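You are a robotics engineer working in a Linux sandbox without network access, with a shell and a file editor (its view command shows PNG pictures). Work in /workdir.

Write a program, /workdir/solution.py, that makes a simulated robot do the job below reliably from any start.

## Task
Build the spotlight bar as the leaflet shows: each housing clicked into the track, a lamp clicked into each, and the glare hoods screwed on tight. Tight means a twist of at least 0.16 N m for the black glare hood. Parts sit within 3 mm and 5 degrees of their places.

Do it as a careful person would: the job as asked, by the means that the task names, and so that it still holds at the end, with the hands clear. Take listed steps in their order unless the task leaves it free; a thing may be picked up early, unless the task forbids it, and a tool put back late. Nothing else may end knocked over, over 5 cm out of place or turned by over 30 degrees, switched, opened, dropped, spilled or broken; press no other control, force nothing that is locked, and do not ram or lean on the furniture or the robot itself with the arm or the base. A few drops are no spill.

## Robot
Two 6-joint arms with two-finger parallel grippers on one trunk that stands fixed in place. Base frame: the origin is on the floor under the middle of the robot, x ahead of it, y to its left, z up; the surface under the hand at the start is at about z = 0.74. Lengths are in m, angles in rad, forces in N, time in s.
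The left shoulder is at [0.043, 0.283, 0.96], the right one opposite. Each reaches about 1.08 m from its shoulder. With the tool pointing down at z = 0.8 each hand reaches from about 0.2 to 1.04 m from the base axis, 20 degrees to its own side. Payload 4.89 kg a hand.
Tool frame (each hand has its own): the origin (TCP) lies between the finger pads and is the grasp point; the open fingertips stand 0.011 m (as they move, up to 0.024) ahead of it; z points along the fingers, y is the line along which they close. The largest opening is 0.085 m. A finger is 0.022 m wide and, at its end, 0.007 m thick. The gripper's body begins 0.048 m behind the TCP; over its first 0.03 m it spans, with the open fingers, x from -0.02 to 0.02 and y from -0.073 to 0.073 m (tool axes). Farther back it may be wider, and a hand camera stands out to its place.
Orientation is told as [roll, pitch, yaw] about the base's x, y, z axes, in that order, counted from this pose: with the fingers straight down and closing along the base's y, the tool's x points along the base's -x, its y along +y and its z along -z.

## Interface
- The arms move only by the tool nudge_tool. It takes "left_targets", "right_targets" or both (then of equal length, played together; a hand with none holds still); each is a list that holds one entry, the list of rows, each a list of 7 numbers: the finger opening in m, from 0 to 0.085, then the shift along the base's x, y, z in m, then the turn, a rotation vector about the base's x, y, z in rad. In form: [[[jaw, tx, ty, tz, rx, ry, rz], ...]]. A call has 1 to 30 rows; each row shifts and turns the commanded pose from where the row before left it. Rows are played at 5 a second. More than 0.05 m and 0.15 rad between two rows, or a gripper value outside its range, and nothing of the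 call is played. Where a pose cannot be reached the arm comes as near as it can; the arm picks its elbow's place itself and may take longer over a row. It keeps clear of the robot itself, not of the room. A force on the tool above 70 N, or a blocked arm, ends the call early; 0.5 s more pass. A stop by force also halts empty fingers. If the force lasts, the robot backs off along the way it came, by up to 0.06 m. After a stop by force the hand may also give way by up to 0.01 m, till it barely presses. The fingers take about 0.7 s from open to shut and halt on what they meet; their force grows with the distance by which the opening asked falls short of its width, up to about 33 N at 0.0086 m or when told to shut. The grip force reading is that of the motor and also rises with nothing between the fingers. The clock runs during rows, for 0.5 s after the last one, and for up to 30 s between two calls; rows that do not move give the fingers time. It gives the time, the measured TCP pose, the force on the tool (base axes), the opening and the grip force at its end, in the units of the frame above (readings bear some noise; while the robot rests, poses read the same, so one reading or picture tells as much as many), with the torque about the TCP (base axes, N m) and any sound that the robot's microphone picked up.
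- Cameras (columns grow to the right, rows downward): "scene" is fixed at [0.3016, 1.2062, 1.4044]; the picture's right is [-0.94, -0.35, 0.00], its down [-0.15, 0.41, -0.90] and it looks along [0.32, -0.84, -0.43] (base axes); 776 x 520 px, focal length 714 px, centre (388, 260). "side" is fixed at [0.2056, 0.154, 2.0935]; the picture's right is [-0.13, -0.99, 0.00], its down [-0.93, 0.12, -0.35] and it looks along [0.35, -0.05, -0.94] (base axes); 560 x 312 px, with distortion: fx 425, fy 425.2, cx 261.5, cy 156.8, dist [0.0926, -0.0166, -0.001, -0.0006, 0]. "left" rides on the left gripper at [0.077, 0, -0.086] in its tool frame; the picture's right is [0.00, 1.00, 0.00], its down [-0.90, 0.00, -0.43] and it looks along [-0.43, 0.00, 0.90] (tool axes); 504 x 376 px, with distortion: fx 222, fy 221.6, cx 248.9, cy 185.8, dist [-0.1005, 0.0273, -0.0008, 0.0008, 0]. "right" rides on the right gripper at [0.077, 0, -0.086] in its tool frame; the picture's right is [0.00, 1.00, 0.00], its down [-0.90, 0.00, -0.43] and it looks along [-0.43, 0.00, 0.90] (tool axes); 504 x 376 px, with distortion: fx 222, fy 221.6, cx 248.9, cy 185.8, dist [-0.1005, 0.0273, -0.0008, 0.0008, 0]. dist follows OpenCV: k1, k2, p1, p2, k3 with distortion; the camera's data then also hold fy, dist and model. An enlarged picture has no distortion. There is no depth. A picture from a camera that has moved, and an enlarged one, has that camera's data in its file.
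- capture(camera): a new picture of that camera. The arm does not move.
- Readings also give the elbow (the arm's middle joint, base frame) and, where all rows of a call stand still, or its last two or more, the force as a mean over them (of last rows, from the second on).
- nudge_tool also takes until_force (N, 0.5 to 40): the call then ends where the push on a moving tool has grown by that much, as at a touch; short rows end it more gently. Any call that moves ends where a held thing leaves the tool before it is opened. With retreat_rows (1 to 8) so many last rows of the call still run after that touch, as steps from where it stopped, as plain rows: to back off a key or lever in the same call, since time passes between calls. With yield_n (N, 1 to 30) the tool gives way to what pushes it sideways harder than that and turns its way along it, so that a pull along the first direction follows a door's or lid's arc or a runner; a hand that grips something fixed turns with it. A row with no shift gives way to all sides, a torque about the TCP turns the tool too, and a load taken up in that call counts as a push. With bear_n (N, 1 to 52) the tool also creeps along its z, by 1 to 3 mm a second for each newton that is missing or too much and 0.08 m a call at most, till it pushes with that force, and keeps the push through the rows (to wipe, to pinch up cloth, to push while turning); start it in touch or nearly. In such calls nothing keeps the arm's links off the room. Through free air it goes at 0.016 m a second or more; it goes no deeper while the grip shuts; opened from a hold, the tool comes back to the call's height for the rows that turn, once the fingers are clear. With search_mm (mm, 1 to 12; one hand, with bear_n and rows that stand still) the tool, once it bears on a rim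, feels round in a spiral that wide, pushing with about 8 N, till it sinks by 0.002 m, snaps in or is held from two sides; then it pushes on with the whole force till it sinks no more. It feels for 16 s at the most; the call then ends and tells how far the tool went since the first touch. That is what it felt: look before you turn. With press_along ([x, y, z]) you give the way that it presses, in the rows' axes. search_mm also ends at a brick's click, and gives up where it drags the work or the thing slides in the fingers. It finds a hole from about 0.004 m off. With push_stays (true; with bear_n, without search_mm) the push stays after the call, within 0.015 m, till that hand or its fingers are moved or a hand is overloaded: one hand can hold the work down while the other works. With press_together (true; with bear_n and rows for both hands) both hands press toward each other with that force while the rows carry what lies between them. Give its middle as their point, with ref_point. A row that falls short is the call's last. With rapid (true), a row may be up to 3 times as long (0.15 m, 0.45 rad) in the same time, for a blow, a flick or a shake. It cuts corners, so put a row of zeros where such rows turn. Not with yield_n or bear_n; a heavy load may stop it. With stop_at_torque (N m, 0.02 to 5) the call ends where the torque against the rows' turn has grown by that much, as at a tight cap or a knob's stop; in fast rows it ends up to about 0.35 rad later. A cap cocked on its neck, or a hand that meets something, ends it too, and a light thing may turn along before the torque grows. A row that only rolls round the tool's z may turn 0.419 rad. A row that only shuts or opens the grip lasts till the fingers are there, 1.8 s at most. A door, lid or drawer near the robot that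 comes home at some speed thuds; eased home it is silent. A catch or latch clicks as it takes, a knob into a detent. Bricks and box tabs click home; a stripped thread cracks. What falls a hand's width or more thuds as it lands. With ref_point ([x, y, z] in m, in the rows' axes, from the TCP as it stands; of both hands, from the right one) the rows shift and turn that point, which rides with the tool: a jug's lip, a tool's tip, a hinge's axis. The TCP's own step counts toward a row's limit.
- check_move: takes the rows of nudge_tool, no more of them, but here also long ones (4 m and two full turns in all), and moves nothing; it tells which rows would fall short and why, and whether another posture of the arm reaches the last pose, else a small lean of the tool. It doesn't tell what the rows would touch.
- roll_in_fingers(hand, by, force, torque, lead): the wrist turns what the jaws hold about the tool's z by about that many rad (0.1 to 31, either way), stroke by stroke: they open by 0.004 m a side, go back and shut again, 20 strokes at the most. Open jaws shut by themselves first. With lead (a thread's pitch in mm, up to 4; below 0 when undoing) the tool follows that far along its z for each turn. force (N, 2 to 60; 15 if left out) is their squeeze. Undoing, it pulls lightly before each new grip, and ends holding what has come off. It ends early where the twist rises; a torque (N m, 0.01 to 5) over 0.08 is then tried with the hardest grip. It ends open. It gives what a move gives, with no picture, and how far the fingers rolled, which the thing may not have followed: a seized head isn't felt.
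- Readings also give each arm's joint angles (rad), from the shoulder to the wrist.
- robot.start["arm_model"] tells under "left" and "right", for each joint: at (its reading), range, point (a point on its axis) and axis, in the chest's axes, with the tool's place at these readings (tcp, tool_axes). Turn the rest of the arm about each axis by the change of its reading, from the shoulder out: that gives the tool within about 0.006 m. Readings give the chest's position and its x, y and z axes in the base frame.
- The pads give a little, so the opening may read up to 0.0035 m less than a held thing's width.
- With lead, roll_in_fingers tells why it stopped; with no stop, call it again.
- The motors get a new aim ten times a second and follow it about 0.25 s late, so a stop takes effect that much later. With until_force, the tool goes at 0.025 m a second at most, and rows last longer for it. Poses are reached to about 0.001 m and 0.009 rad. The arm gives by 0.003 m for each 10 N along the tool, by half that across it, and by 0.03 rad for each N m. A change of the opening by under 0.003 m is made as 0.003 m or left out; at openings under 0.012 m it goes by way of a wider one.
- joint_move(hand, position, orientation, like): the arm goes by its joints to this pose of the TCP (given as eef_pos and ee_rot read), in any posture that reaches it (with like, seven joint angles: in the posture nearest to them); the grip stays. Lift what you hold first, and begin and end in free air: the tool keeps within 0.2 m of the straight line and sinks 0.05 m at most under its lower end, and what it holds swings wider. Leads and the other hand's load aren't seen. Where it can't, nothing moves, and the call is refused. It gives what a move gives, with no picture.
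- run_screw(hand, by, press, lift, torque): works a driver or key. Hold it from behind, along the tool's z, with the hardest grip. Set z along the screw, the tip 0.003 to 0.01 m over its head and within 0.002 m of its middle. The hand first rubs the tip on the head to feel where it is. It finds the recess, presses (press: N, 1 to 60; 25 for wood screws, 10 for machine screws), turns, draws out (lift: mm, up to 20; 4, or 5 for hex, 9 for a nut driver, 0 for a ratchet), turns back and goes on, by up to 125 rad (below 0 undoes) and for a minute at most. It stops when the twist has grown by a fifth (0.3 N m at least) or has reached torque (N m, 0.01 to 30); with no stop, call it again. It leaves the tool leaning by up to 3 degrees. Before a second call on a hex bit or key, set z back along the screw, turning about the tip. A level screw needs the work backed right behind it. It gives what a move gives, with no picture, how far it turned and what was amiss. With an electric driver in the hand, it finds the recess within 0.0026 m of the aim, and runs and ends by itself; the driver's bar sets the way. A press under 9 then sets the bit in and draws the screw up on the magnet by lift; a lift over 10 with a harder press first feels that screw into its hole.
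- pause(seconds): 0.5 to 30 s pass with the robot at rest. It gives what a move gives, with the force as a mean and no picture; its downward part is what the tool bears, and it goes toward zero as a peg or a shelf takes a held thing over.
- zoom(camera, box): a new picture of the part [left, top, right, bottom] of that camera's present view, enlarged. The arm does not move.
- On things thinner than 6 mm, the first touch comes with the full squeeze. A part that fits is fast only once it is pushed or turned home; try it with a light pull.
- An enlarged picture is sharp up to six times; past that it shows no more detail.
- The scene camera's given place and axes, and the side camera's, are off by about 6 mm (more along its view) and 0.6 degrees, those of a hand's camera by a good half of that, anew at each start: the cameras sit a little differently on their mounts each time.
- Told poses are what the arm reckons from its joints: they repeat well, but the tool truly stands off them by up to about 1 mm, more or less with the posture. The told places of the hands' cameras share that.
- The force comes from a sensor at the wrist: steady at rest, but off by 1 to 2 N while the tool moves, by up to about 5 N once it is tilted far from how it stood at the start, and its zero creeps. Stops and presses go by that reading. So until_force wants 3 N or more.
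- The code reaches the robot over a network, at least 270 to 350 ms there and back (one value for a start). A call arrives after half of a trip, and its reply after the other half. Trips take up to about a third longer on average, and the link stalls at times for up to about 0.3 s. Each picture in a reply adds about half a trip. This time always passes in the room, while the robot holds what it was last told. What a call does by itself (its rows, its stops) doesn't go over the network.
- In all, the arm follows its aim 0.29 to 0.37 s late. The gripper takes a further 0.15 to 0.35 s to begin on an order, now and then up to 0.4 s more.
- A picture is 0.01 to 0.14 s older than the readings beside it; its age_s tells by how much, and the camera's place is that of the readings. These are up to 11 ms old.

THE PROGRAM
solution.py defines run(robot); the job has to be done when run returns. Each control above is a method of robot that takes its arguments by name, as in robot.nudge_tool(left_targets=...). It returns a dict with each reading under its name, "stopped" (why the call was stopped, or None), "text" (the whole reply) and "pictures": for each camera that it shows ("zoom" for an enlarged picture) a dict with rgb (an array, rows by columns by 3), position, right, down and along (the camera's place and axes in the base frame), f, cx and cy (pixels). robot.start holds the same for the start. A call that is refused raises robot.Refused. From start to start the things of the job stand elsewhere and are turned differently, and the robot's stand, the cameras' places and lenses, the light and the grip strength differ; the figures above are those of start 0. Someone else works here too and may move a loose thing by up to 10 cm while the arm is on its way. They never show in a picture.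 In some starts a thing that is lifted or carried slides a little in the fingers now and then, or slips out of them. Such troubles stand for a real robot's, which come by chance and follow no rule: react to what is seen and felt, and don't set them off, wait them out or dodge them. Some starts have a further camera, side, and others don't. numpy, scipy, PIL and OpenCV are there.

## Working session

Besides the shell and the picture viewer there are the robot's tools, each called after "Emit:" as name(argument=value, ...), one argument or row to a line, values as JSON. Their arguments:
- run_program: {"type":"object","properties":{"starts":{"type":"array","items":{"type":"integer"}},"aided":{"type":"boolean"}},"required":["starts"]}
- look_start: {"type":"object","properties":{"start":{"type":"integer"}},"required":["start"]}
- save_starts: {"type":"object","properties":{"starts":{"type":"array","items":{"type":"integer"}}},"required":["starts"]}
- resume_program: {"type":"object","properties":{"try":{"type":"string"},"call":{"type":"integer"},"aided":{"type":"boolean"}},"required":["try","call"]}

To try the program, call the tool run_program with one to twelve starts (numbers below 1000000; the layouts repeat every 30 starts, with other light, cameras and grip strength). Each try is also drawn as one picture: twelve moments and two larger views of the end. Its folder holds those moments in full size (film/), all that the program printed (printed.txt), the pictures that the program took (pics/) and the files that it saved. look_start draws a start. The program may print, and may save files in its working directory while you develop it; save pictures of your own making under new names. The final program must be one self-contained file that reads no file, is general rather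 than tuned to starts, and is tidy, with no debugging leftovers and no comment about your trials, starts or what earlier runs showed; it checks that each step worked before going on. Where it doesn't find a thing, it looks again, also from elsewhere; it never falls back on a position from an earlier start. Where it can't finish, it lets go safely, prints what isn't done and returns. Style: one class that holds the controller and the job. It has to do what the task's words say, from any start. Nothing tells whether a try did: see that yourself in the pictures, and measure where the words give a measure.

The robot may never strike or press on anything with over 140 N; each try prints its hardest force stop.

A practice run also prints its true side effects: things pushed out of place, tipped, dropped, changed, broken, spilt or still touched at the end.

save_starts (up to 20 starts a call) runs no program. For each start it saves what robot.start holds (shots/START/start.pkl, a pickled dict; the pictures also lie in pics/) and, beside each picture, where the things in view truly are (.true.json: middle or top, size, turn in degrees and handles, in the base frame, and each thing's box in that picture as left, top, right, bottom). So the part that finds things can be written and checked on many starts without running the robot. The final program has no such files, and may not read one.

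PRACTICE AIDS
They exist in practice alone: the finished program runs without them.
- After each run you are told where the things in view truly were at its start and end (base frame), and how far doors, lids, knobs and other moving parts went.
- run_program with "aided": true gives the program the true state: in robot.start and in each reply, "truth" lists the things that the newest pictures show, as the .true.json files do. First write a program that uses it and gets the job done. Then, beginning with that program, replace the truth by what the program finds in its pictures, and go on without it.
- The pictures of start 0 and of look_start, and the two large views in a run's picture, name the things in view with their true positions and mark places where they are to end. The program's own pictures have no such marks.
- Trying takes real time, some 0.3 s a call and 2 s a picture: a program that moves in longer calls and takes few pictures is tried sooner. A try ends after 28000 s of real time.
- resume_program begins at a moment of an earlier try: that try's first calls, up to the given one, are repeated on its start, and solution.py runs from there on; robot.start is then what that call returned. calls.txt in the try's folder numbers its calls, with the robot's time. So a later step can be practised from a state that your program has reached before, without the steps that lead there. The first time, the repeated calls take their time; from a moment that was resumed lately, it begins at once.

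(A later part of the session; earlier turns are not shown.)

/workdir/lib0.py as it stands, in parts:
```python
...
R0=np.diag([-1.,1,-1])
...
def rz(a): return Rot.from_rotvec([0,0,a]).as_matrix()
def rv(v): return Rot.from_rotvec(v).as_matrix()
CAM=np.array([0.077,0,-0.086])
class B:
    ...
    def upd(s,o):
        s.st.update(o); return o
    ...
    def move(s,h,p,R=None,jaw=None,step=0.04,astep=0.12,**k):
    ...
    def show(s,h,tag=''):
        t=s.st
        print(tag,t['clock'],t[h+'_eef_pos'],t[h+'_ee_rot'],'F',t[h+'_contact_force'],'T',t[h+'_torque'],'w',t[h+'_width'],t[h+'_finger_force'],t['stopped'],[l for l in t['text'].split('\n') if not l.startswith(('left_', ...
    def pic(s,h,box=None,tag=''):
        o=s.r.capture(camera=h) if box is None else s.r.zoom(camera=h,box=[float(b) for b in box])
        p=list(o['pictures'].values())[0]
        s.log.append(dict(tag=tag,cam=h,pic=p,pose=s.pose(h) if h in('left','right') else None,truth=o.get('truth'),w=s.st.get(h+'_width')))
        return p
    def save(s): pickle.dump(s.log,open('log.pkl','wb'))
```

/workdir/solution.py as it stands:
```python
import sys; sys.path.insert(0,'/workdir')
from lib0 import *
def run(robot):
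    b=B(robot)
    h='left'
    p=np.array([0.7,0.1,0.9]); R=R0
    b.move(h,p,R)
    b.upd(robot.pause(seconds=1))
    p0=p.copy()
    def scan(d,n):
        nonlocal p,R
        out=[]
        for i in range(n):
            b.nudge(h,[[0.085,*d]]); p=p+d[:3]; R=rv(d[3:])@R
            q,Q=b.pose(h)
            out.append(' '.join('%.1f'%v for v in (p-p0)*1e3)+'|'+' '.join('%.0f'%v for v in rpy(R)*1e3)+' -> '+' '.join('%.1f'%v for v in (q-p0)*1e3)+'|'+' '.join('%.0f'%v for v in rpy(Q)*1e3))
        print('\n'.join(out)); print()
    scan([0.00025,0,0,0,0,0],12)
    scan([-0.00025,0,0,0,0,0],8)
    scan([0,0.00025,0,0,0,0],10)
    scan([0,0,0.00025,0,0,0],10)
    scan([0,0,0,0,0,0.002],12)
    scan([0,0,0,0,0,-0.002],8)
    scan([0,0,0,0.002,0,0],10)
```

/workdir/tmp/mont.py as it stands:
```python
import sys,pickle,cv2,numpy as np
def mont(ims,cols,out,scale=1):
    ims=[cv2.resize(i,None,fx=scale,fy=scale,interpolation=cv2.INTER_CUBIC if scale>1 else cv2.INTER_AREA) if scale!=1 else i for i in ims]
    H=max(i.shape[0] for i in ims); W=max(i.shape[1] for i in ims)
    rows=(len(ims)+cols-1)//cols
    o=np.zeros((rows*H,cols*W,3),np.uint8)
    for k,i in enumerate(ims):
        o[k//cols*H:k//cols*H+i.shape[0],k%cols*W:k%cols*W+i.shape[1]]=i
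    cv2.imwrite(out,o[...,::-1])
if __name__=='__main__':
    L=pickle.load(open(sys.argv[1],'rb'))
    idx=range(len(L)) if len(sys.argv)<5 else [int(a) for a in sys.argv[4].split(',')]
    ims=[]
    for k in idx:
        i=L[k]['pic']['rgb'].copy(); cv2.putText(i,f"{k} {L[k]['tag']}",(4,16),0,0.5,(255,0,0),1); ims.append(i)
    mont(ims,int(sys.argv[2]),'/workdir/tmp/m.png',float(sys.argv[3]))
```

```bash
mkdir -p /workdir/src; cd /workdir
cat > src/a_head.py <<'E'
"""Builds the spotlight bar: three housings into the track, a lamp into each, three hoods on top."""
import itertools
from types import SimpleNamespace

import cv2
import numpy as np
from scipy import ndimage, optimize
from scipy.spatial.transform import Rotation

MM = 0.001
HANDS = ("left", "right")
X, Y, Z = np.eye(3)
DOWN = np.diag([-1.0, 1.0, -1.0])


def unit(v):
    v = np.asarray(v, float)
    return v / np.maximum(np.linalg.norm(v, axis=-1, keepdims=True), 1e-12)


def turn(vector):
    return cv2.Rodrigues(np.array(vector, float))[0]


def turn_vector(rotation):
    return Rotation.from_matrix(rotation).as_rotvec()


def frame(place=(0, 0, 0), rotation=np.eye(3)):
    pose = np.eye(4)
    pose[:3, :3], pose[:3, 3] = rotation, place
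    return pose


def inverse(pose):
    return frame(-pose[:3, :3].T @ pose[:3, 3], pose[:3, :3].T)


def carry(pose, points):
    return np.asarray(points) @ pose[:3, :3].T + pose[:3, 3]


def shifted(pose, by):
    return frame(pose[:3, 3] + by, pose[:3, :3])


def wrap(angle):
    return (angle + np.pi) % (2 * np.pi) - np.pi


def to_box(points, low, high):
    """Signed distance from points to a box whose corners are given in mm."""
    low, high = np.multiply(low, MM), np.multiply(high, MM)
    q = np.abs(points - (low + high) / 2) - (high - low) / 2
    return np.linalg.norm(np.maximum(q, 0), axis=-1) + np.minimum(q.max(-1), 0)


def to_drum(points, radius, low, high):
    """Signed distance from points to a cylinder round z whose measures are given in mm."""
    out = np.hypot(points[..., 0], points[..., 1]) - radius * MM
    up = np.abs(points[..., 2] - (low + high) / 2 * MM) - (high - low) / 2 * MM
    return np.hypot(np.maximum(out, 0), np.maximum(up, 0)) + np.minimum(np.maximum(out, up), 0)


# An edge sample is a row of: point, tangent, the normals of its two faces, rounding radius, how
# it shows, tone (+1 where the part is the brighter side, -1 where it is the darker) and colour.
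OUTLINE, FACE, BARREL = range(3)
RED, GREEN, BLUE = range(3)


def edge_rows(points, tangents, first, second, radius, *traits):
    count = len(points)
    columns = [np.broadcast_to(v, (count, 3)) for v in (points * MM, tangents, first, second)]
    return np.hstack(columns + [np.tile([radius * MM, *traits], (count, 1))])


def straight_edge(a, b, count, first, second, *traits, radius=0.0):
    a, b = np.array(a, float), np.array(b, float)
    points = a + np.outer((np.arange(count) + 1.0) / (count + 1), b - a)
    return edge_rows(points, unit(b - a), first, second, radius, *traits)


def round_edge(radius, z, count, first, second, *traits, middle=(0, 0)):
    """A circle round z; the normals of its faces are given as (outward, upward)."""
    angle = np.arange(count) * 2 * np.pi / count
    out = np.outer(np.cos(angle), X) + np.outer(np.sin(angle), Y)
    normals = [unit(out * n[0] + Z * n[1]) for n in (first, second)]
    return edge_rows(out * radius + [*middle, z], np.cross(Z, out), *normals, 0.0, *traits)


def barrel_edges(radius, low, high, count, *traits):
    return [straight_edge((0, 0, low), (0, 0, high), count, side * X, X, BARREL, *traits, radius=radius)
            for side in (-1, 1)]


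def flat_edges(middle, half, counts, *traits):
    """The border of a level rectangle."""
    edges = []
    for (out, along, count), side in itertools.product(((Y, X, counts[0]), (X, Y, counts[1])), (-1, 1)):
        centre = middle + side * out * [*half, 0]
        reach = along * [*half, 0]
        edges.append(straight_edge(centre - reach, centre + reach, count, Z, side * out, FACE, *traits))
    return edges


def box_edges(middle, half, counts, rounding, *traits):
    edges, half = [], np.array(half, float)
    for i, s, t in itertools.product(range(3), (-1, 1), (-1, 1)):
        along, first, second = np.roll(np.eye(3), -i, axis=0) * [[1], [s], [t]]
        centre = middle + (first + second) * (half - rounding)
        edges.append(straight_edge(centre - along * half, centre + along * half, counts[i], first, second,
                                   OUTLINE, *traits, radius=rounding))
    return edges
E
cat > tmp/dims.py <<'E'
exec(open('/workdir/src/a_head.py').read())
import pickle,sys
sys.path.insert(0,'/workdir/tmp')
from mont import mont
def track_edges(d):
    e=flat_edges(np.array([0,0,d['pz']]),(d['pl'],d['pw']),(60,14),1,BLUE)
    e+=[straight_edge((-190,s*d['rw'],d['top']),(190,s*d['rw'],d['top']),60,Z,s*Y,FACE,1,GREEN) for s in(-1,1)]
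    e+=[straight_edge((s*d['rl'],-15,d['top']),(s*d['rl'],15,d['top']),6,Z,s*X,FACE,1,BLUE) for s in(-1,1)]
    for x in(-d['pitch'],0,d['pitch']):
        e+=flat_edges(np.array([x,0,d['top']]),(d['sl'],d['sw']),(20,8),-1,GREEN)
        e+=flat_edges(np.array([x,0,d['fl']]),(d['sl'],d['sw']),(20,8),-1,BLUE)
        for s in(-1,1):
            e+=flat_edges(np.array([x,s*d['cy'],d['cz']]),(d['sl'],d['cw']),(20,0),1,RED)
    for s,t in itertools.product((-1,1),(-1,1)): e.append(round_edge(d['hr'],d['pz'],8,(0,1),(1,0),FACE,-1,GREEN,middle=(s*d['hx'],t*d['hy'])))
    return np.vstack(e)
def track_sdf(p):
    q=p.copy(); q[...,0]-=np.clip(np.round(p[...,0]/0.125),-1,1)*0.125
    return np.minimum(to_box(p,(-200,-40,0),(200,40,4)),np.maximum(to_box(p,(-190,-15,0),(190,15,26)),-to_box(q,(-35.5,-10.5,8),(35.5,10.5,99))))
def housing_edges(d):
    e=box_edges(np.array([0,0,d['fh']/2]),(d['fx'],d['fy'],d['fh']/2),(20,8,10),d['fr'],-1,GREEN)
    e+=barrel_edges(d['R'],48,90,16,1,BLUE)
    e.append(round_edge(d['R'],d['z1'],60,(1,0),(1,-1),OUTLINE,1,BLUE))
    e.append(round_edge(d['r0'],d['z0'],60,(1,-1),(0,-1),OUTLINE,1,BLUE))
    e.append(round_edge(d['rt'],d['zt'],60,(1,1),(0,1),OUTLINE,1,BLUE))
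    e.append(round_edge(d['ri'],d['zt'],60,(0,1),(-1,0),FACE,1,GREEN))
    return np.vstack(e)
def housing_sdf(p):
    return np.minimum.reduce([to_box(p,(-35,-10,0),(35,10,30)),to_drum(p,6,30,44),to_drum(p,22.5,47,92),to_drum(p,19,44,103)])
def hand_sdf(p,w):
    q=p.copy(); q[...,1]=np.abs(q[...,1]); h=w/2/MM
    return np.minimum.reduce([to_box(q,(-13,h-2,-30),(13,h+14,22)),to_box(q,(-22,h-12,-60),(22,h+32,-22)),to_box(q,(-34,-80,-200),(34,80,-55))])
def mk(l):
    p=l['pic']; R=np.array([p['right'],p['down'],p['along']]).T; u,_,vt=np.linalg.svd(R)
    return SimpleNamespace(img=p['rgb'].astype(np.float32),f=np.array([p['f'],p.get('fy',p['f'])]),c=np.array([p['cx'],p['cy']]),dist=p.get('dist'),T=frame(p['position'],u@vt),tool=frame(*l['pose']) if l['pose'] else None,w=l['w'],cam=l['cam'])
def proj(v,c,off=0):
    x=c[...,:2]/c[...,2:]
    if v.dist is not None:
        k1,k2,p1,p2,k3=v.dist; a,b=x[...,0],x[...,1]; r=a*a+b*b; g=1+k1*r+k2*r*r+k3*r**3
        x=np.stack([a*g+2*p1*a*b+p2*(r+2*a*a),b*g+p1*(r+2*b*b)+2*p2*a*b],-1)
    return x*v.f+v.c+off
def outline(E,eye):
    P,T,n1,n2=E[:,0:3],E[:,3:6],E[:,6:9],E[:,9:12]; r,mode=E[:,12:13],E[:,13]
    v=eye-P; ray=unit(v); v=v-T*(v*T).sum(1,keepdims=True); d=np.linalg.norm(v,axis=1,keepdims=True); v=v/d
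    m=np.cross(T,v); a,b=(n1*ray).sum(1),(n2*ray).sum(1)
    side=np.select([mode==OUTLINE,mode==FACE],[(m*(n1+n2)).sum(1),(m*n2).sum(1)],n1[:,0])
    m*=np.sign(side)[:,None]
    vis=np.select([mode==OUTLINE,mode==FACE],[a*b<0,a>0.1],True)
    k=np.minimum(r/d,1)
    return P+r*(m*np.sqrt(1-k*k)+v*k),m,vis
def dp(x): return frame(x[:3],turn(x[3:6]))
def search(v,uv,n,tone,ch,rng):
    s=np.arange(-rng-2,rng+2.01,0.5); t=n[:,::-1]*[1,-1]
    prof=0
    for k in(-1.5,0,1.5):
        g=(uv[:,None]+s[None,:,None]*n[:,None]+k*t[:,None]).astype(np.float32)
        prof=prof+cv2.remap(v.img,g[...,0],g[...,1],cv2.INTER_CUBIC,borderMode=cv2.BORDER_REPLICATE)[np.arange(len(uv)),:,ch.astype(int)]/3
    g=-tone[:,None]*ndimage.gaussian_filter1d(prof,1.6,order=1,axis=1)*2
    pk=(g[:,1:-1]>=g[:,:-2])&(g[:,1:-1]>g[:,2:])
    sc=np.where(pk,np.sqrt(np.maximum(g[:,1:-1],0))*np.exp(-0.5*(s[1:-1]/rng*1.3)**2),0)
    i=sc.argmax(1)+1; r=np.arange(len(uv)); a,b,c=g[r,i-1],g[r,i],g[r,i+1]
    return s[i]+0.25*(a-c)/np.minimum(a-2*b+c,-1e-6),np.where(sc.max(1)>0,b,0)
def bundle(items,dims,free,ranges,mount0=None,verbose=True,draw=None,offs=(0,-0.5),freeoff=False,sig=None):
    # items: (edgefn,sdf,pose,sigma6,views)
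    x=np.zeros(6+6*len(items)+len(free)+2+6*sum(len(i[4]) for i in items)*0)
    sg=np.concatenate([[.004]*3+[.007]*3]+[i[3] for i in items]+[[5]*len(free),[0.5 if freeoff else 1e-6]*2])
    if sig is not None: sg[:6]=sig
    if mount0 is None: mount0=np.eye(4)
    def unpack(x):
        x=x*sg; d=dict(dims)
        for k,f in enumerate(free): d[f]+=x[6+6*len(items)+k]
        return mount0@dp(x[:6]),[i[2]@dp(x[6+6*k:12+6*k]) for k,i in enumerate(items)],d,x[-2:]+offs
    for rng in ranges:
        M,ps,d,off=unpack(x); obs=[]; ims=[]
        for k,(fn,sdf,_,_,views) in enumerate(items):
            E=fn(d)
            for v in views:
                C=inverse(ps[k])@v.T@M; Ci=inverse(C); o=off[int(v.dist is None)]
                Q,m,vis=outline(E,C[:3,3]); c=carry(Ci,Q); uv=proj(v,c,o); n=unit(proj(v,carry(Ci,Q+m*1e-4),o)-uv)
                t=unit(proj(v,carry(Ci,Q+E[:,3:6]*1e-4),o)-uv); n=unit(n-t*(n*t).sum(1,keepdims=True))
                H,W=v.img.shape[:2]; vis&=(uv>5).all(1)&(uv<[W-5,H-5]).all(1)&(c[:,2]>0.02)&(np.hypot(c[:,0],c[:,1])<1.6*c[:,2])
                ray=C[:3,3]-Q; pts=Q[:,None]+unit(ray)[:,None]*np.geomspace(.002,.12,40)[:,None]
                vis&=sdf(pts).min(1)>-0.0004
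                if v.tool is not None:
                    pts=Q[:,None]+ray[:,None]*np.linspace(0,0.85,80)[:,None]
                    vis&=hand_sdf(carry(inverse(v.tool)@ps[k],pts),v.w).min(1)>0
                i=np.where(vis)[0]
                if not len(i): continue
                px=max(2.0,rng*MM*v.f[0]/np.median(c[i,2]))
                s,g=search(v,uv[i],n[i],E[i,14],E[i,15],px); ok=g>1.5
                obs.append((k,v,i[ok],uv[i][ok]+s[ok,None]*n[i][ok],n[i][ok],np.minimum(g[ok]/8,1)/max(0.4,px/5)))
                if draw and rng==ranges[-1]:
                    im=cv2.resize(v.img.astype(np.uint8),None,fx=2,fy=2,interpolation=cv2.INTER_CUBIC)
                    for a,ss,gg in zip(uv[i],s,g): cv2.circle(im,tuple(int(round(z*16)) for z in a*2+.5),20,(0,255,0) if gg>1.5 and abs(ss)<0.8 else(255,0,0),-1,cv2.LINE_AA,4)
                    ims.append(im)
        def res(x,split=False):
            M,ps,d,off=unpack(x); Es=[i[0](d) for i in items]; out=[]
            for k,v,i,tg,n,w in obs:
                C=inverse(ps[k])@v.T@M; Q,_,_=outline(Es[k][i],C[:3,3])
                out.append(((proj(v,carry(inverse(C),Q),off[int(v.dist is None)])-tg)*n).sum(1)*(1 if split else w))
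            return out if split else np.concatenate(out+[x*0.999])
        r=optimize.least_squares(res,x,loss='cauchy',f_scale=1.5,max_nfev=8,diff_step=None); x=r.x
    M,ps,d,off=unpack(x)
    if verbose:
        sd=np.sqrt(np.diag(np.linalg.inv(r.jac.T@r.jac)))*sg
        print('mount',np.round(M[:3,3]*1e3,2),np.round(turn_vector(M[:3,:3])*1e3,1),'off',off)
        for p in ps: print('pose',np.round(p[:3,3],4),np.round(Rotation.from_matrix(p[:3,:3]).as_euler('xyz',degrees=True),2))
        print({f:(round(float(d[f]),2),round(float(sd[6+6*len(items)+k]),2)) for k,f in enumerate(free)})
        print('median res',[round(float(np.median(np.abs(a))),2) for a in res(x,True)])
    if draw: mont(ims,2,draw,0.9)
    return M,ps,d
D=dict(pz=4,pl=200,pw=40,rw=15,rl=190,top=26,pitch=125,sl=35.5,sw=10.5,fl=8,cy=5,cz=8.5,cw=1.5,hr=2.2,hx=187,hy=28,
       fh=30,fx=35,fy=10,fr=1,R=22.5,z1=47,r0=19.5,z0=44,rt=18.5,zt=104,ri=17)
if __name__=='__main__':
    V=[mk(l) for l in pickle.load(open('/workdir/runs/004_start0/log.pkl','rb'))]
    T=frame([.756,.08,.74],turn([0,0,np.radians(79)]))
    it=[(track_edges,track_sdf,T,[.005,.005,.002,1e-5,1e-5,.02],[V[k] for k in(0,2,3,4,5,6)])]
    M,ps,d=bundle(it,D,[],[5,3,2])
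    it=[(track_edges,track_sdf,ps[0],[.005,.005,.002,1e-5,1e-5,.02],[V[k] for k in(0,2,3,4,5,6)])]
    bundle(it,D,'pz pl pw rw rl pitch sl sw fl cy cz cw hr hx hy'.split(),[2,2,1.5,1,0.8,0.7],mount0=M,draw='/workdir/tmp/m.png',freeoff=True)
E
time python3 tmp/dims.py
```

```text
mount [-2.17 -0.89 -3.56] [-4.  10.8 -2.9] off [-7.98907157e-12 -5.00000000e-01]
pose [0.7552 0.0788 0.7388] [ 0.    0.   78.69]
{}
median res [0.25, 1.47, 0.39, 2.56, 0.29, 1.5]
mount [-1.76  0.21 -4.16] [ 0.9  9.2 -4. ] off [-0.05968194  1.35849763]
pose [0.7552 0.0786 0.7387] [ 0.    0.   78.73]
{'pz': (3.32, 0.27), 'pl': (201.3, 2.22), 'pw': (40.19, 0.44), 'rw': (14.5, 0.16), 'rl': (190.69, 2.1), 'pitch': (125.6, 1.38), 'sl': (35.62, 0.39), 'sw': (10.35, 0.11), 'fl': (8.28, 0.2), 'cy': (5.51, 0.06), 'cz': (6.47, 0.24), 'cw': (1.66, 0.02), 'hr': (2.19, 0.08), 'hx': (187.22, 2.07), 'hy': (28.19, 0.33)}
median res [0.17, 0.6, 0.26, 0.33, 0.18, 0.25]
real	0m14.619s
user	0m18.683s
sys	0m0.687s
```

View /workdir/tmp/m.png

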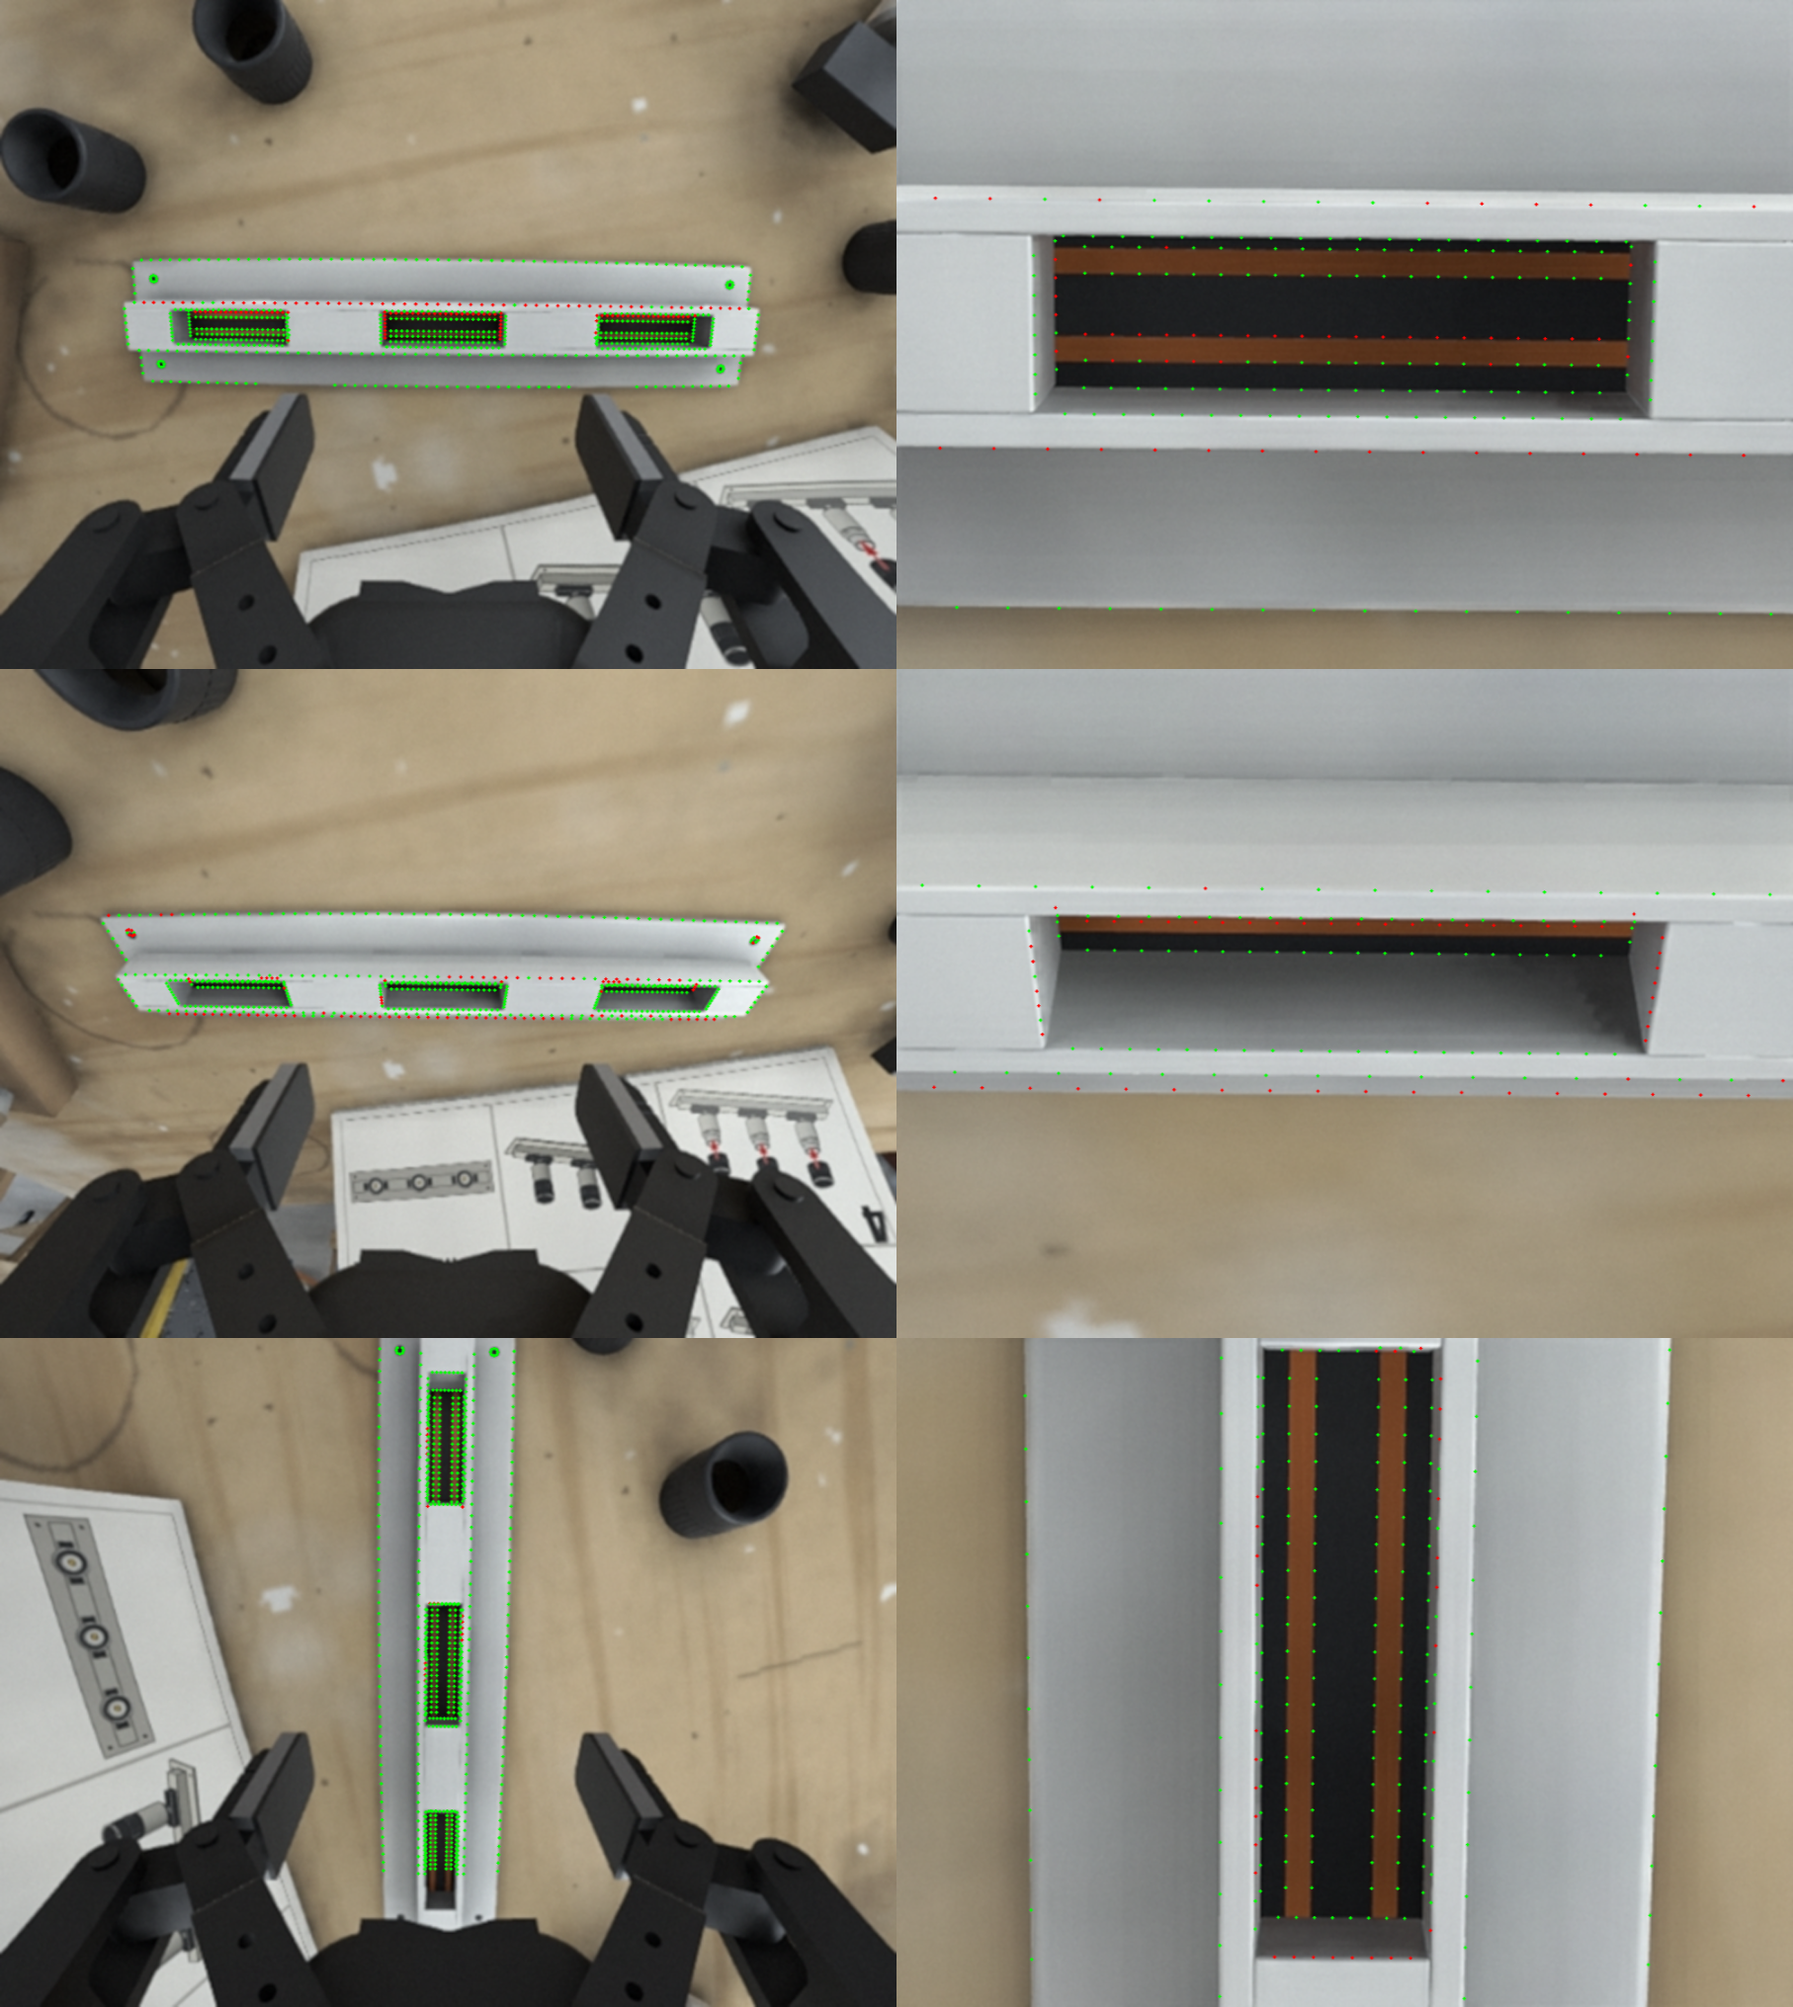

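```bash
cd /workdir
cat > solution.py <<'E'
import sys; sys.path.insert(0,'/workdir')
from lib0 import *
def run(robot):
    b=B(robot)
    def look(h,c,d,yaw,tilt=0.4446,tag='',zs=(1,2.5),roll=0):
        R=rz(np.radians(yaw))@rv([roll,0,0])@rv([0,tilt,0])@R0
        al=R@np.array([-0.43,0,0.903])
        p=np.array(c)-al*d-R@CAM
        o=b.move(h,p,R); b.upd(robot.pause(seconds=0.5))
        if o['stopped']: b.show(h,tag)
        for z in zs:
            b.pic(h,[249-252/z,186-188/z,249+252/z,186+188/z] if z>1 else None,tag)
    b.move('right',[0.42,-0.55,1.05],R0)
    c=[0.756,0.08,0.766]; h='left'
    for yaw,tilt,roll,d in((-11,.44,0,.24),(-11,-.2,0,.24),(-11,.2,.5,.24),(-11,.2,-.5,.24),(79,.3,0,.24),(79,-.2,0,.24),(-101,.3,0,.24),(-101,-.2,0,.24),(-11,.3,0,.36)):
        look(h,c,d,yaw,tilt,'track',(1,2.5),roll)
    c=[0.505,0.395,0.762]
    for yaw,tilt,roll in((14,.44,0),(14,-.2,0),(-76,-.3,0),(-76,.44,0),(104,.44,0),(104,-.4,0)):
        look(h,c,.2,yaw,tilt,'housing',(2.8,),roll)
    c=[0.58,0.009,0.762]
    for yaw,tilt in((0,.44),(0,0),(60,-.3)): look(h,c,.2,yaw,tilt,'hood',(4,))
    b.move(h,[0.6,0.15,1.1],R0); b.pic(h,None,'leaf')
    b.move(h,[0.7,0.3,1.1],rv([0,-0.3,0])@R0); b.pic(h,None,'leaf')
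    b.move(h,[0.55,0.3,1.05],R0)
    h='right'
    c=[0.756,0.08,0.766]
    b.move('left',[0.42,0.55,1.05],R0)
    for yaw,tilt,roll,d in((-11,.1,0,.24),(-11,-.3,0,.24),(-11,.1,.5,.24),(79,.2,0,.24),(79,-.2,0,.24),(-101,.44,0,.24)):
        look(h,c,d,yaw,tilt,'track',(1,2.5),roll)
    c=[0.665,-0.221,0.79]
    for yaw,tilt in((0,.44),(0,0),(60,-.3),(60,-.55)): look(h,c,.2,yaw,tilt,'lamp',(4,))
    b.move(h,[0.55,-0.15,1.05],R0)
    look(h,[0.55,0.15,1.05],0.3,90,-1.1262,'',())
    for yaw,w in((90,.085),(90,.06),(90,.035),(0,.06)):
        b.move('left',[0.55,0.15,1.0],rz(np.radians(yaw))@R0,jaw=w); b.upd(robot.pause(seconds=1))
        b.pic(h,[249-252/2,186-188/2,249+252/2,186+188/2],'grip'); b.log[-1]['other']=b.pose('left'),b.st['left_width']
    b.save()
E
```

```text
(no output)
```

Emit:
run_program(
  starts=[0],
  aided=true,
)

```text
start 0: the program ran to its end; ended at 190 s after 121 calls; force stops 0; side effects: none; picture: runs/007_start0/film.png
truly, at the start (base frame, m): white lighting track middle [0.756, 0.08, 0.753], turned 79.0 degrees; white spot housing middle [0.505, 0.395, 0.762], turned -166.0 degrees; white spot housing middle [0.876, 0.455, 0.762], turned 162.0 degrees; white spot housing middle [0.639, 0.374, 0.762], turned -135.0 degrees; reflector lamp middle [0.665, -0.221, 0.782], turned -118.0 degrees; reflector lamp middle [0.724, -0.253, 0.782], turned -118.0 degrees; reflector lamp middle [0.784, -0.286, 0.782], turned -118.0 degrees; black glare hood middle [0.767, 0.377, 0.762], turned -146.0 degrees; black glare hood middle [0.58, 0.009, 0.762], turned 132.0 degrees; black glare hood middle [0.622, -0.111, 0.762], turned 90.0 degrees; wooden lamp block middle [0.724, -0.253, 0.757], turned -118.0 degrees
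truly, at the end (base frame, m): white lighting track middle [0.756, 0.08, 0.753], turned 79.0 degrees; white spot housing middle [0.505, 0.395, 0.762], turned -166.0 degrees; white spot housing middle [0.876, 0.455, 0.762], turned 162.0 degrees; white spot housing middle [0.639, 0.374, 0.762], turned -135.0 degrees; reflector lamp middle [0.665, -0.221, 0.782], turned -118.0 degrees; reflector lamp middle [0.724, -0.253, 0.782], turned -118.0 degrees; reflector lamp middle [0.784, -0.286, 0.782], turned -118.0 degrees; black glare hood middle [0.767, 0.377, 0.762], turned -146.0 degrees; black glare hood middle [0.58, 0.009, 0.762], turned 132.0 degrees; black glare hood middle [0.622, -0.111, 0.762], turned 90.0 degrees; wooden lamp block middle [0.724, -0.253, 0.757], turned -118.0 degrees
```

```bash
cd /workdir; cat > tmp/d2.py <<'E'
import sys; sys.path.insert(0,'/workdir/tmp')
from dims import *
from rect import proj as pj
L=pickle.load(open('/workdir/runs/007_start0/log.pkl','rb'))
print([(i,l['tag']) for i,l in enumerate(L) if l['tag']!='track'])
V=[mk(l) for l in L]
T=frame([.7552,.0788,.74],turn([0,0,np.radians(78.7)]))
D.update(pz=3.3,rw=14.5,sl=35.4,sw=10.3,fl=7,cy=5.5,cz=7,cw=1.65,hx=186,hy=28)
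Ms={}
for cam in('left','right'):
    vs=[v for v,l in zip(V,L) if l['tag']=='track' and v.cam==cam]
    it=[(track_edges,track_sdf,T,[.005,.005,.002,1e-5,1e-5,.02],vs)]
    M,ps,d=bundle(it,D,[],[5,3,2,1],offs=(-.5,-.5)); Ms[cam]=M
    it=[(track_edges,track_sdf,ps[0],[.002,.002,.002,.005,.005,.005],[v]) for v in vs if v.dist is None]
    bundle(it,D,'pz pw rw sl sw fl cy cz cw'.split(),[1.5,1,0.7,0.5],mount0=M,offs=(-.5,-.5),sig=1e-6)
pickle.dump(Ms,open('/workdir/tmp/Ms.pkl','wb'))
ims=[]
for l in L:
    if l['tag']=='grip':
        (p,R),w=l['other']; P=frame(p,R); v=mk(l)
        a,b=np.meshgrid(np.arange(-.12,.12,.0005),np.arange(-.2,.04,.0005))
        ax=Y if abs(R[1,1])<0.5 else X
        m=proj(v,carry(inverse(v.T@Ms['right'])@P,a[...,None]*ax+b[...,None]*Z),-.5).astype(np.float32)
        im=cv2.remap(np.clip(255*(v.img/255)**0.6,0,255).astype(np.uint8),m[...,0],m[...,1],cv2.INTER_CUBIC)
        im[::40,::4]=(255,0,0); im[::4,::40]=(255,0,0); im[400,:]=(0,255,0); im[:,240]=(0,255,0)
        cv2.putText(im,str(w),(4,16),0,0.5,(255,0,0),1); ims.append(im)
ims+=[l['pic']['rgb'][:,12:-12] for l in L if l['tag']=='leaf']
mont(ims,3,'/workdir/tmp/m.png')
E
time python3 tmp/d2.py
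```

```text
[(18, 'housing'), (19, 'housing'), (20, 'housing'), (21, 'housing'), (22, 'housing'), (23, 'housing'), (24, 'hood'), (25, 'hood'), (26, 'hood'), (27, 'leaf'), (28, 'leaf'), (41, 'lamp'), (42, 'lamp'), (43, 'lamp'), (44, 'lamp'), (45, 'grip'), (46, 'grip'), (47, 'grip'), (48, 'grip')]
mount [-3.12 -0.45 -3.25] [  1.   12.1 -19.7] off [-0.5 -0.5]
pose [0.7552 0.0784 0.7389] [-0.    0.   79.64]
{}
median res [0.29, 0.16, 0.39, 0.87, 0.46, 0.63, 0.35, 0.59, 0.23, 0.59, 0.32, 0.31, 0.23, 0.34, 0.25, 0.32, 0.36, 0.25]
mount [-3.12 -0.45 -3.25] [  1.   12.1 -19.7] off [-0.5 -0.5]
pose [0.7553 0.0785 0.7383] [-2.000e-02 -1.500e-01  7.965e+01]
pose [0.7547 0.0785 0.7388] [-0.32  0.47 79.54]
pose [0.755  0.0789 0.7382] [-0.58 -0.1  79.53]
pose [0.7551 0.0781 0.7391] [ 0.33  0.14 79.58]
pose [0.7554 0.0781 0.7382] [5.000e-02 1.800e-01 7.962e+01]
pose [0.7552 0.0787 0.7379] [-4.80e-01 -2.00e-02  7.96e+01]
pose [0.7551 0.0784 0.738 ] [-0.11  0.18 79.64]
pose [0.7553 0.0781 0.7388] [ 0.32  0.27 79.59]
pose [0.7552 0.0789 0.7385] [7.000e-02 0.000e+00 7.965e+01]
{'pz': (3.68, 0.11), 'pw': (40.05, 0.02), 'rw': (14.43, 0.01), 'sl': (35.44, 0.01), 'sw': (10.28, 0.01), 'fl': (8.42, 0.05), 'cy': (5.47, 0.01), 'cz': (8.59, 0.06), 'cw': (1.69, 0.01)}
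median res [0.09, 0.14, 0.1, 0.08, 0.1, 0.1, 0.09, 0.09, 0.1]
mount [-0.37  0.53  1.07] [-2.6  3.1  0.8] off [-0.5 -0.5]
pose [0.7554 0.0807 0.7384] [-0.    0.   78.98]
{}
median res [0.21, 0.44, 0.33, 0.6, 0.19, 0.51, 0.21, 0.52, 0.21, 0.23, 0.13, 0.31]
mount [-0.37  0.53  1.07] [-2.6  3.1  0.8] off [-0.5 -0.5]
pose [0.7557 0.0806 0.738 ] [-0.34 -0.08 79.  ]
pose [0.7552 0.0805 0.7387] [-0.81  0.18 78.88]
pose [0.7554 0.0808 0.7382] [-0.53 -0.16 79.05]
pose [0.7556 0.0805 0.7376] [-0.13  0.22 78.98]
pose [0.7554 0.0805 0.7377] [-0.38  0.1  78.96]
pose [0.7555 0.0808 0.738 ] [-3.800e-01 -6.000e-02  7.891e+01]
{'pz': (2.94, 0.09), 'pw': (40.15, 0.02), 'rw': (14.34, 0.01), 'sl': (35.57, 0.02), 'sw': (10.36, 0.01), 'fl': (8.01, 0.06), 'cy': (5.56, 0.01), 'cz': (7.75, 0.08), 'cw': (1.64, 0.01)}
median res [0.12, 0.23, 0.12, 0.12, 0.13, 0.11]
real	1m58.546s
user	2m5.493s
sys	0m1.143s
```

View /workdir/tmp/m.png

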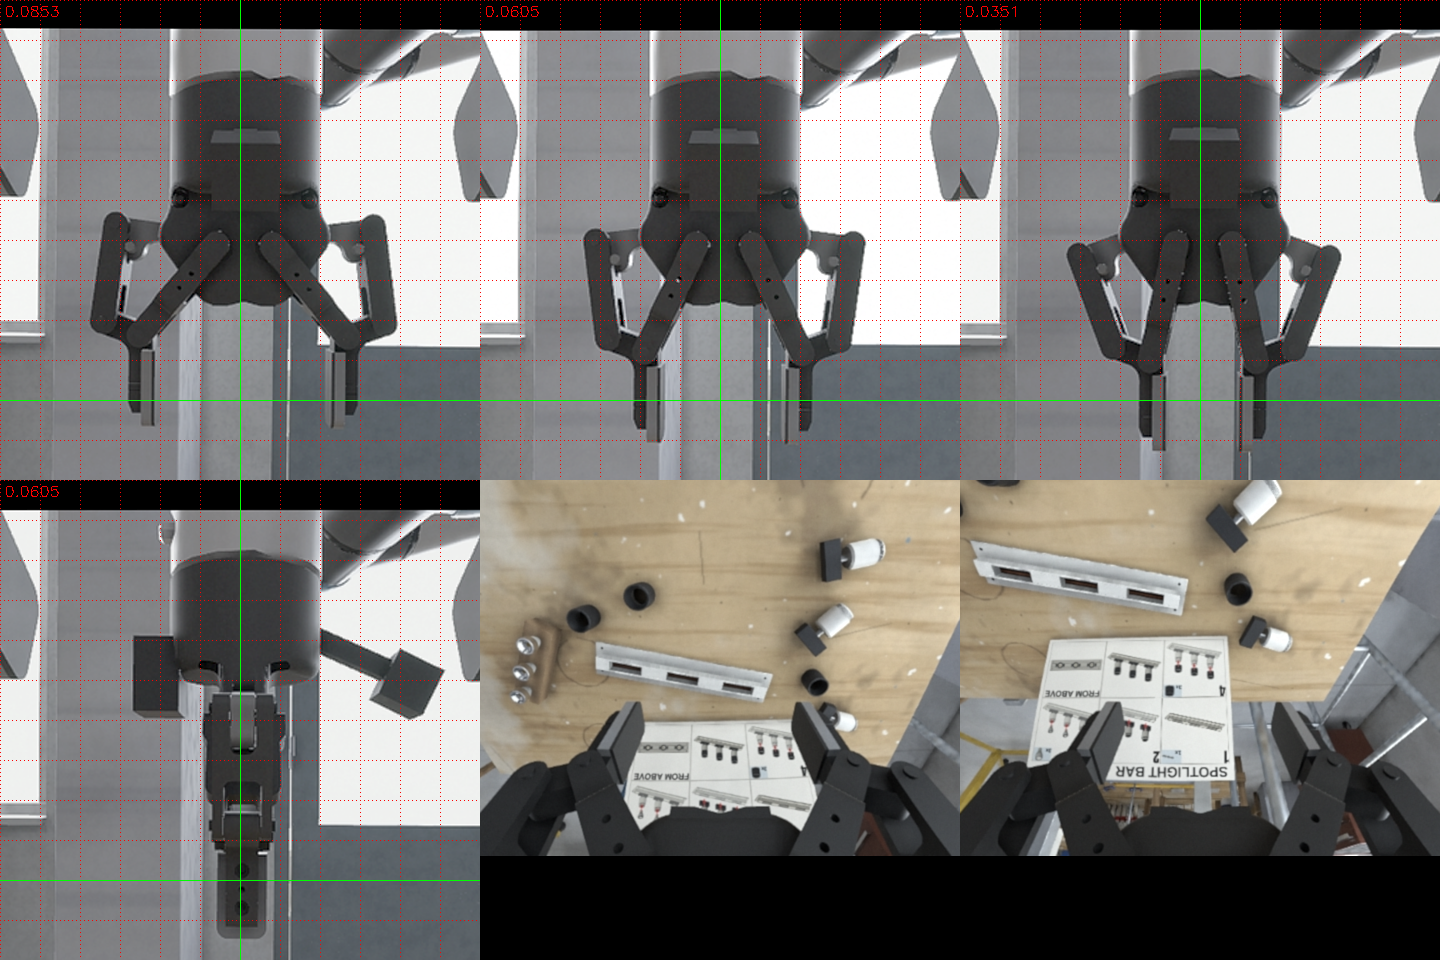

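```bash
cd /workdir; cat > tmp/d3.py <<'E'
import sys; sys.path.insert(0,'/workdir/tmp')
from dims import *
import dims
L=pickle.load(open('/workdir/runs/007_start0/log.pkl','rb')); Ms=pickle.load(open('/workdir/tmp/Ms.pkl','rb'))
V=[mk(l) for l in L]
a=np.radians(-166); x=np.array([np.cos(a),np.sin(a),0]); z=np.array([x[1],-x[0],0])
H=frame(np.array([.505,.394,.7612])-0.052*z,np.array([x,np.cross(z,x),z]).T)
it=[(housing_edges,housing_sdf,H,[.002]*3+[.02]*3,V[18:24])]
M,ps,d=bundle(it,D,[],[4,2,1],mount0=Ms['left'],offs=(-.5,-.5),sig=1e-6)
it=[(housing_edges,housing_sdf,ps[0],[.0004]*3+[.005]*3,[v]) for v in V[18:24]]
bundle(it,D,'fh fx fy fr R z1 r0 z0 rt zt ri'.split(),[1.5,1,0.7,0.5],mount0=M,offs=(-.5,-.5),sig=1e-6,draw='/workdir/tmp/a.png')
def hood_edges(d):
    e=barrel_edges(d['R'],26,44,8,-1,GREEN)+barrel_edges(d['Rk'],6,20,6,-1,GREEN)
    e.append(round_edge(d['R'],d['zt'],60,(1,0),(0,1),OUTLINE,-1,GREEN))
    e.append(round_edge(d['R'],d['z0'],60,(1,0),(0,-1),OUTLINE,-1,GREEN))
    e.append(round_edge(d['ri'],45,60,(0,1),(-1,0),FACE,1,GREEN))
    return np.vstack(e)
H=frame([.58,.008,.7387])
hs=lambda p:to_drum(p,23.5,0,44.5)
Dh=dict(R=24,Rk=24.5,zt=44.5,z0=0.5,ri=21.5)
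M,ps,d=bundle([(hood_edges,hs,H,[.002]*3+[1e-5]*3,V[24:27])],Dh,[],[4,2,1],mount0=Ms['left'],offs=(-.5,-.5),sig=1e-6)
bundle([(hood_edges,hs,ps[0],[.0004]*3+[1e-5]*3,[v]) for v in V[24:27]],Dh,list(Dh),[1.5,1,0.7,0.5],mount0=M,offs=(-.5,-.5),sig=1e-6,draw='/workdir/tmp/b.png')
mont([cv2.imread('/workdir/tmp/a.png')[...,::-1][k*677:k*677+677,j*907:j*907+907][::1] for k,j in((0,1),(1,0),(2,1))]+[cv2.imread('/workdir/tmp/b.png')[...,::-1][k*677:k*677+677,j*907:j*907+907] for k,j in((0,1),(1,0))]+[cv2.resize(L[k]['pic']['rgb'],(907,677)) for k in (41,42,43,44)],3,'/workdir/tmp/m.png',0.55)
E
time python3 tmp/d3.py 2>&1 | grep -v mount
```

```text
pose [0.5178 0.3435 0.7619] [  90.52   -0.65 -165.16]
{}
median res [1.19, 0.25, 0.36, 2.03, 0.59, 0.58]
pose [0.5175 0.3431 0.7613] [  89.92   -0.17 -165.04]
pose [0.5177 0.3435 0.762 ] [ 9.0560e+01 -1.0000e-01 -1.6512e+02]
pose [0.5177 0.3437 0.7621] [  90.18   -0.46 -165.09]
pose [0.5171 0.3441 0.7612] [ 9.0330e+01  6.0000e-02 -1.6506e+02]
pose [0.5181 0.3435 0.7618] [  90.56   -0.24 -165.13]
pose [0.518  0.3437 0.762 ] [  90.54   -0.39 -165.15]
{'fh': (29.98, 0.08), 'fx': (34.91, 0.04), 'fy': (9.96, 0.07), 'fr': (1.33, 0.16), 'R': (22.56, 0.03), 'z1': (47.44, 0.1), 'r0': (18.72, 0.14), 'z0': (43.84, 0.06), 'rt': (18.55, 0.06), 'zt': (104.03, 0.11), 'ri': (16.26, 0.04)}
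median res [0.05, 0.07, 0.06, 0.06, 0.05, 0.06]
pose [0.5793 0.0073 0.7383] [ 0. -0.  0.]
{}
median res [1.13, 1.0, 0.77]
pose [0.5792 0.0071 0.7384] [ 0. -0.  0.]
pose [0.5794 0.0074 0.7384] [-0. -0. -0.]
pose [0.5796 0.0079 0.7383] [-0. -0. -0.]
{'R': (23.99, 0.04), 'Rk': (24.5, 0.05), 'zt': (43.99, 0.05), 'z0': (-0.01, 0.1), 'ri': (20.93, 0.03)}
median res [0.08, 0.17, 0.3]
real	0m24.032s
user	0m27.425s
sys	0m0.483s
```

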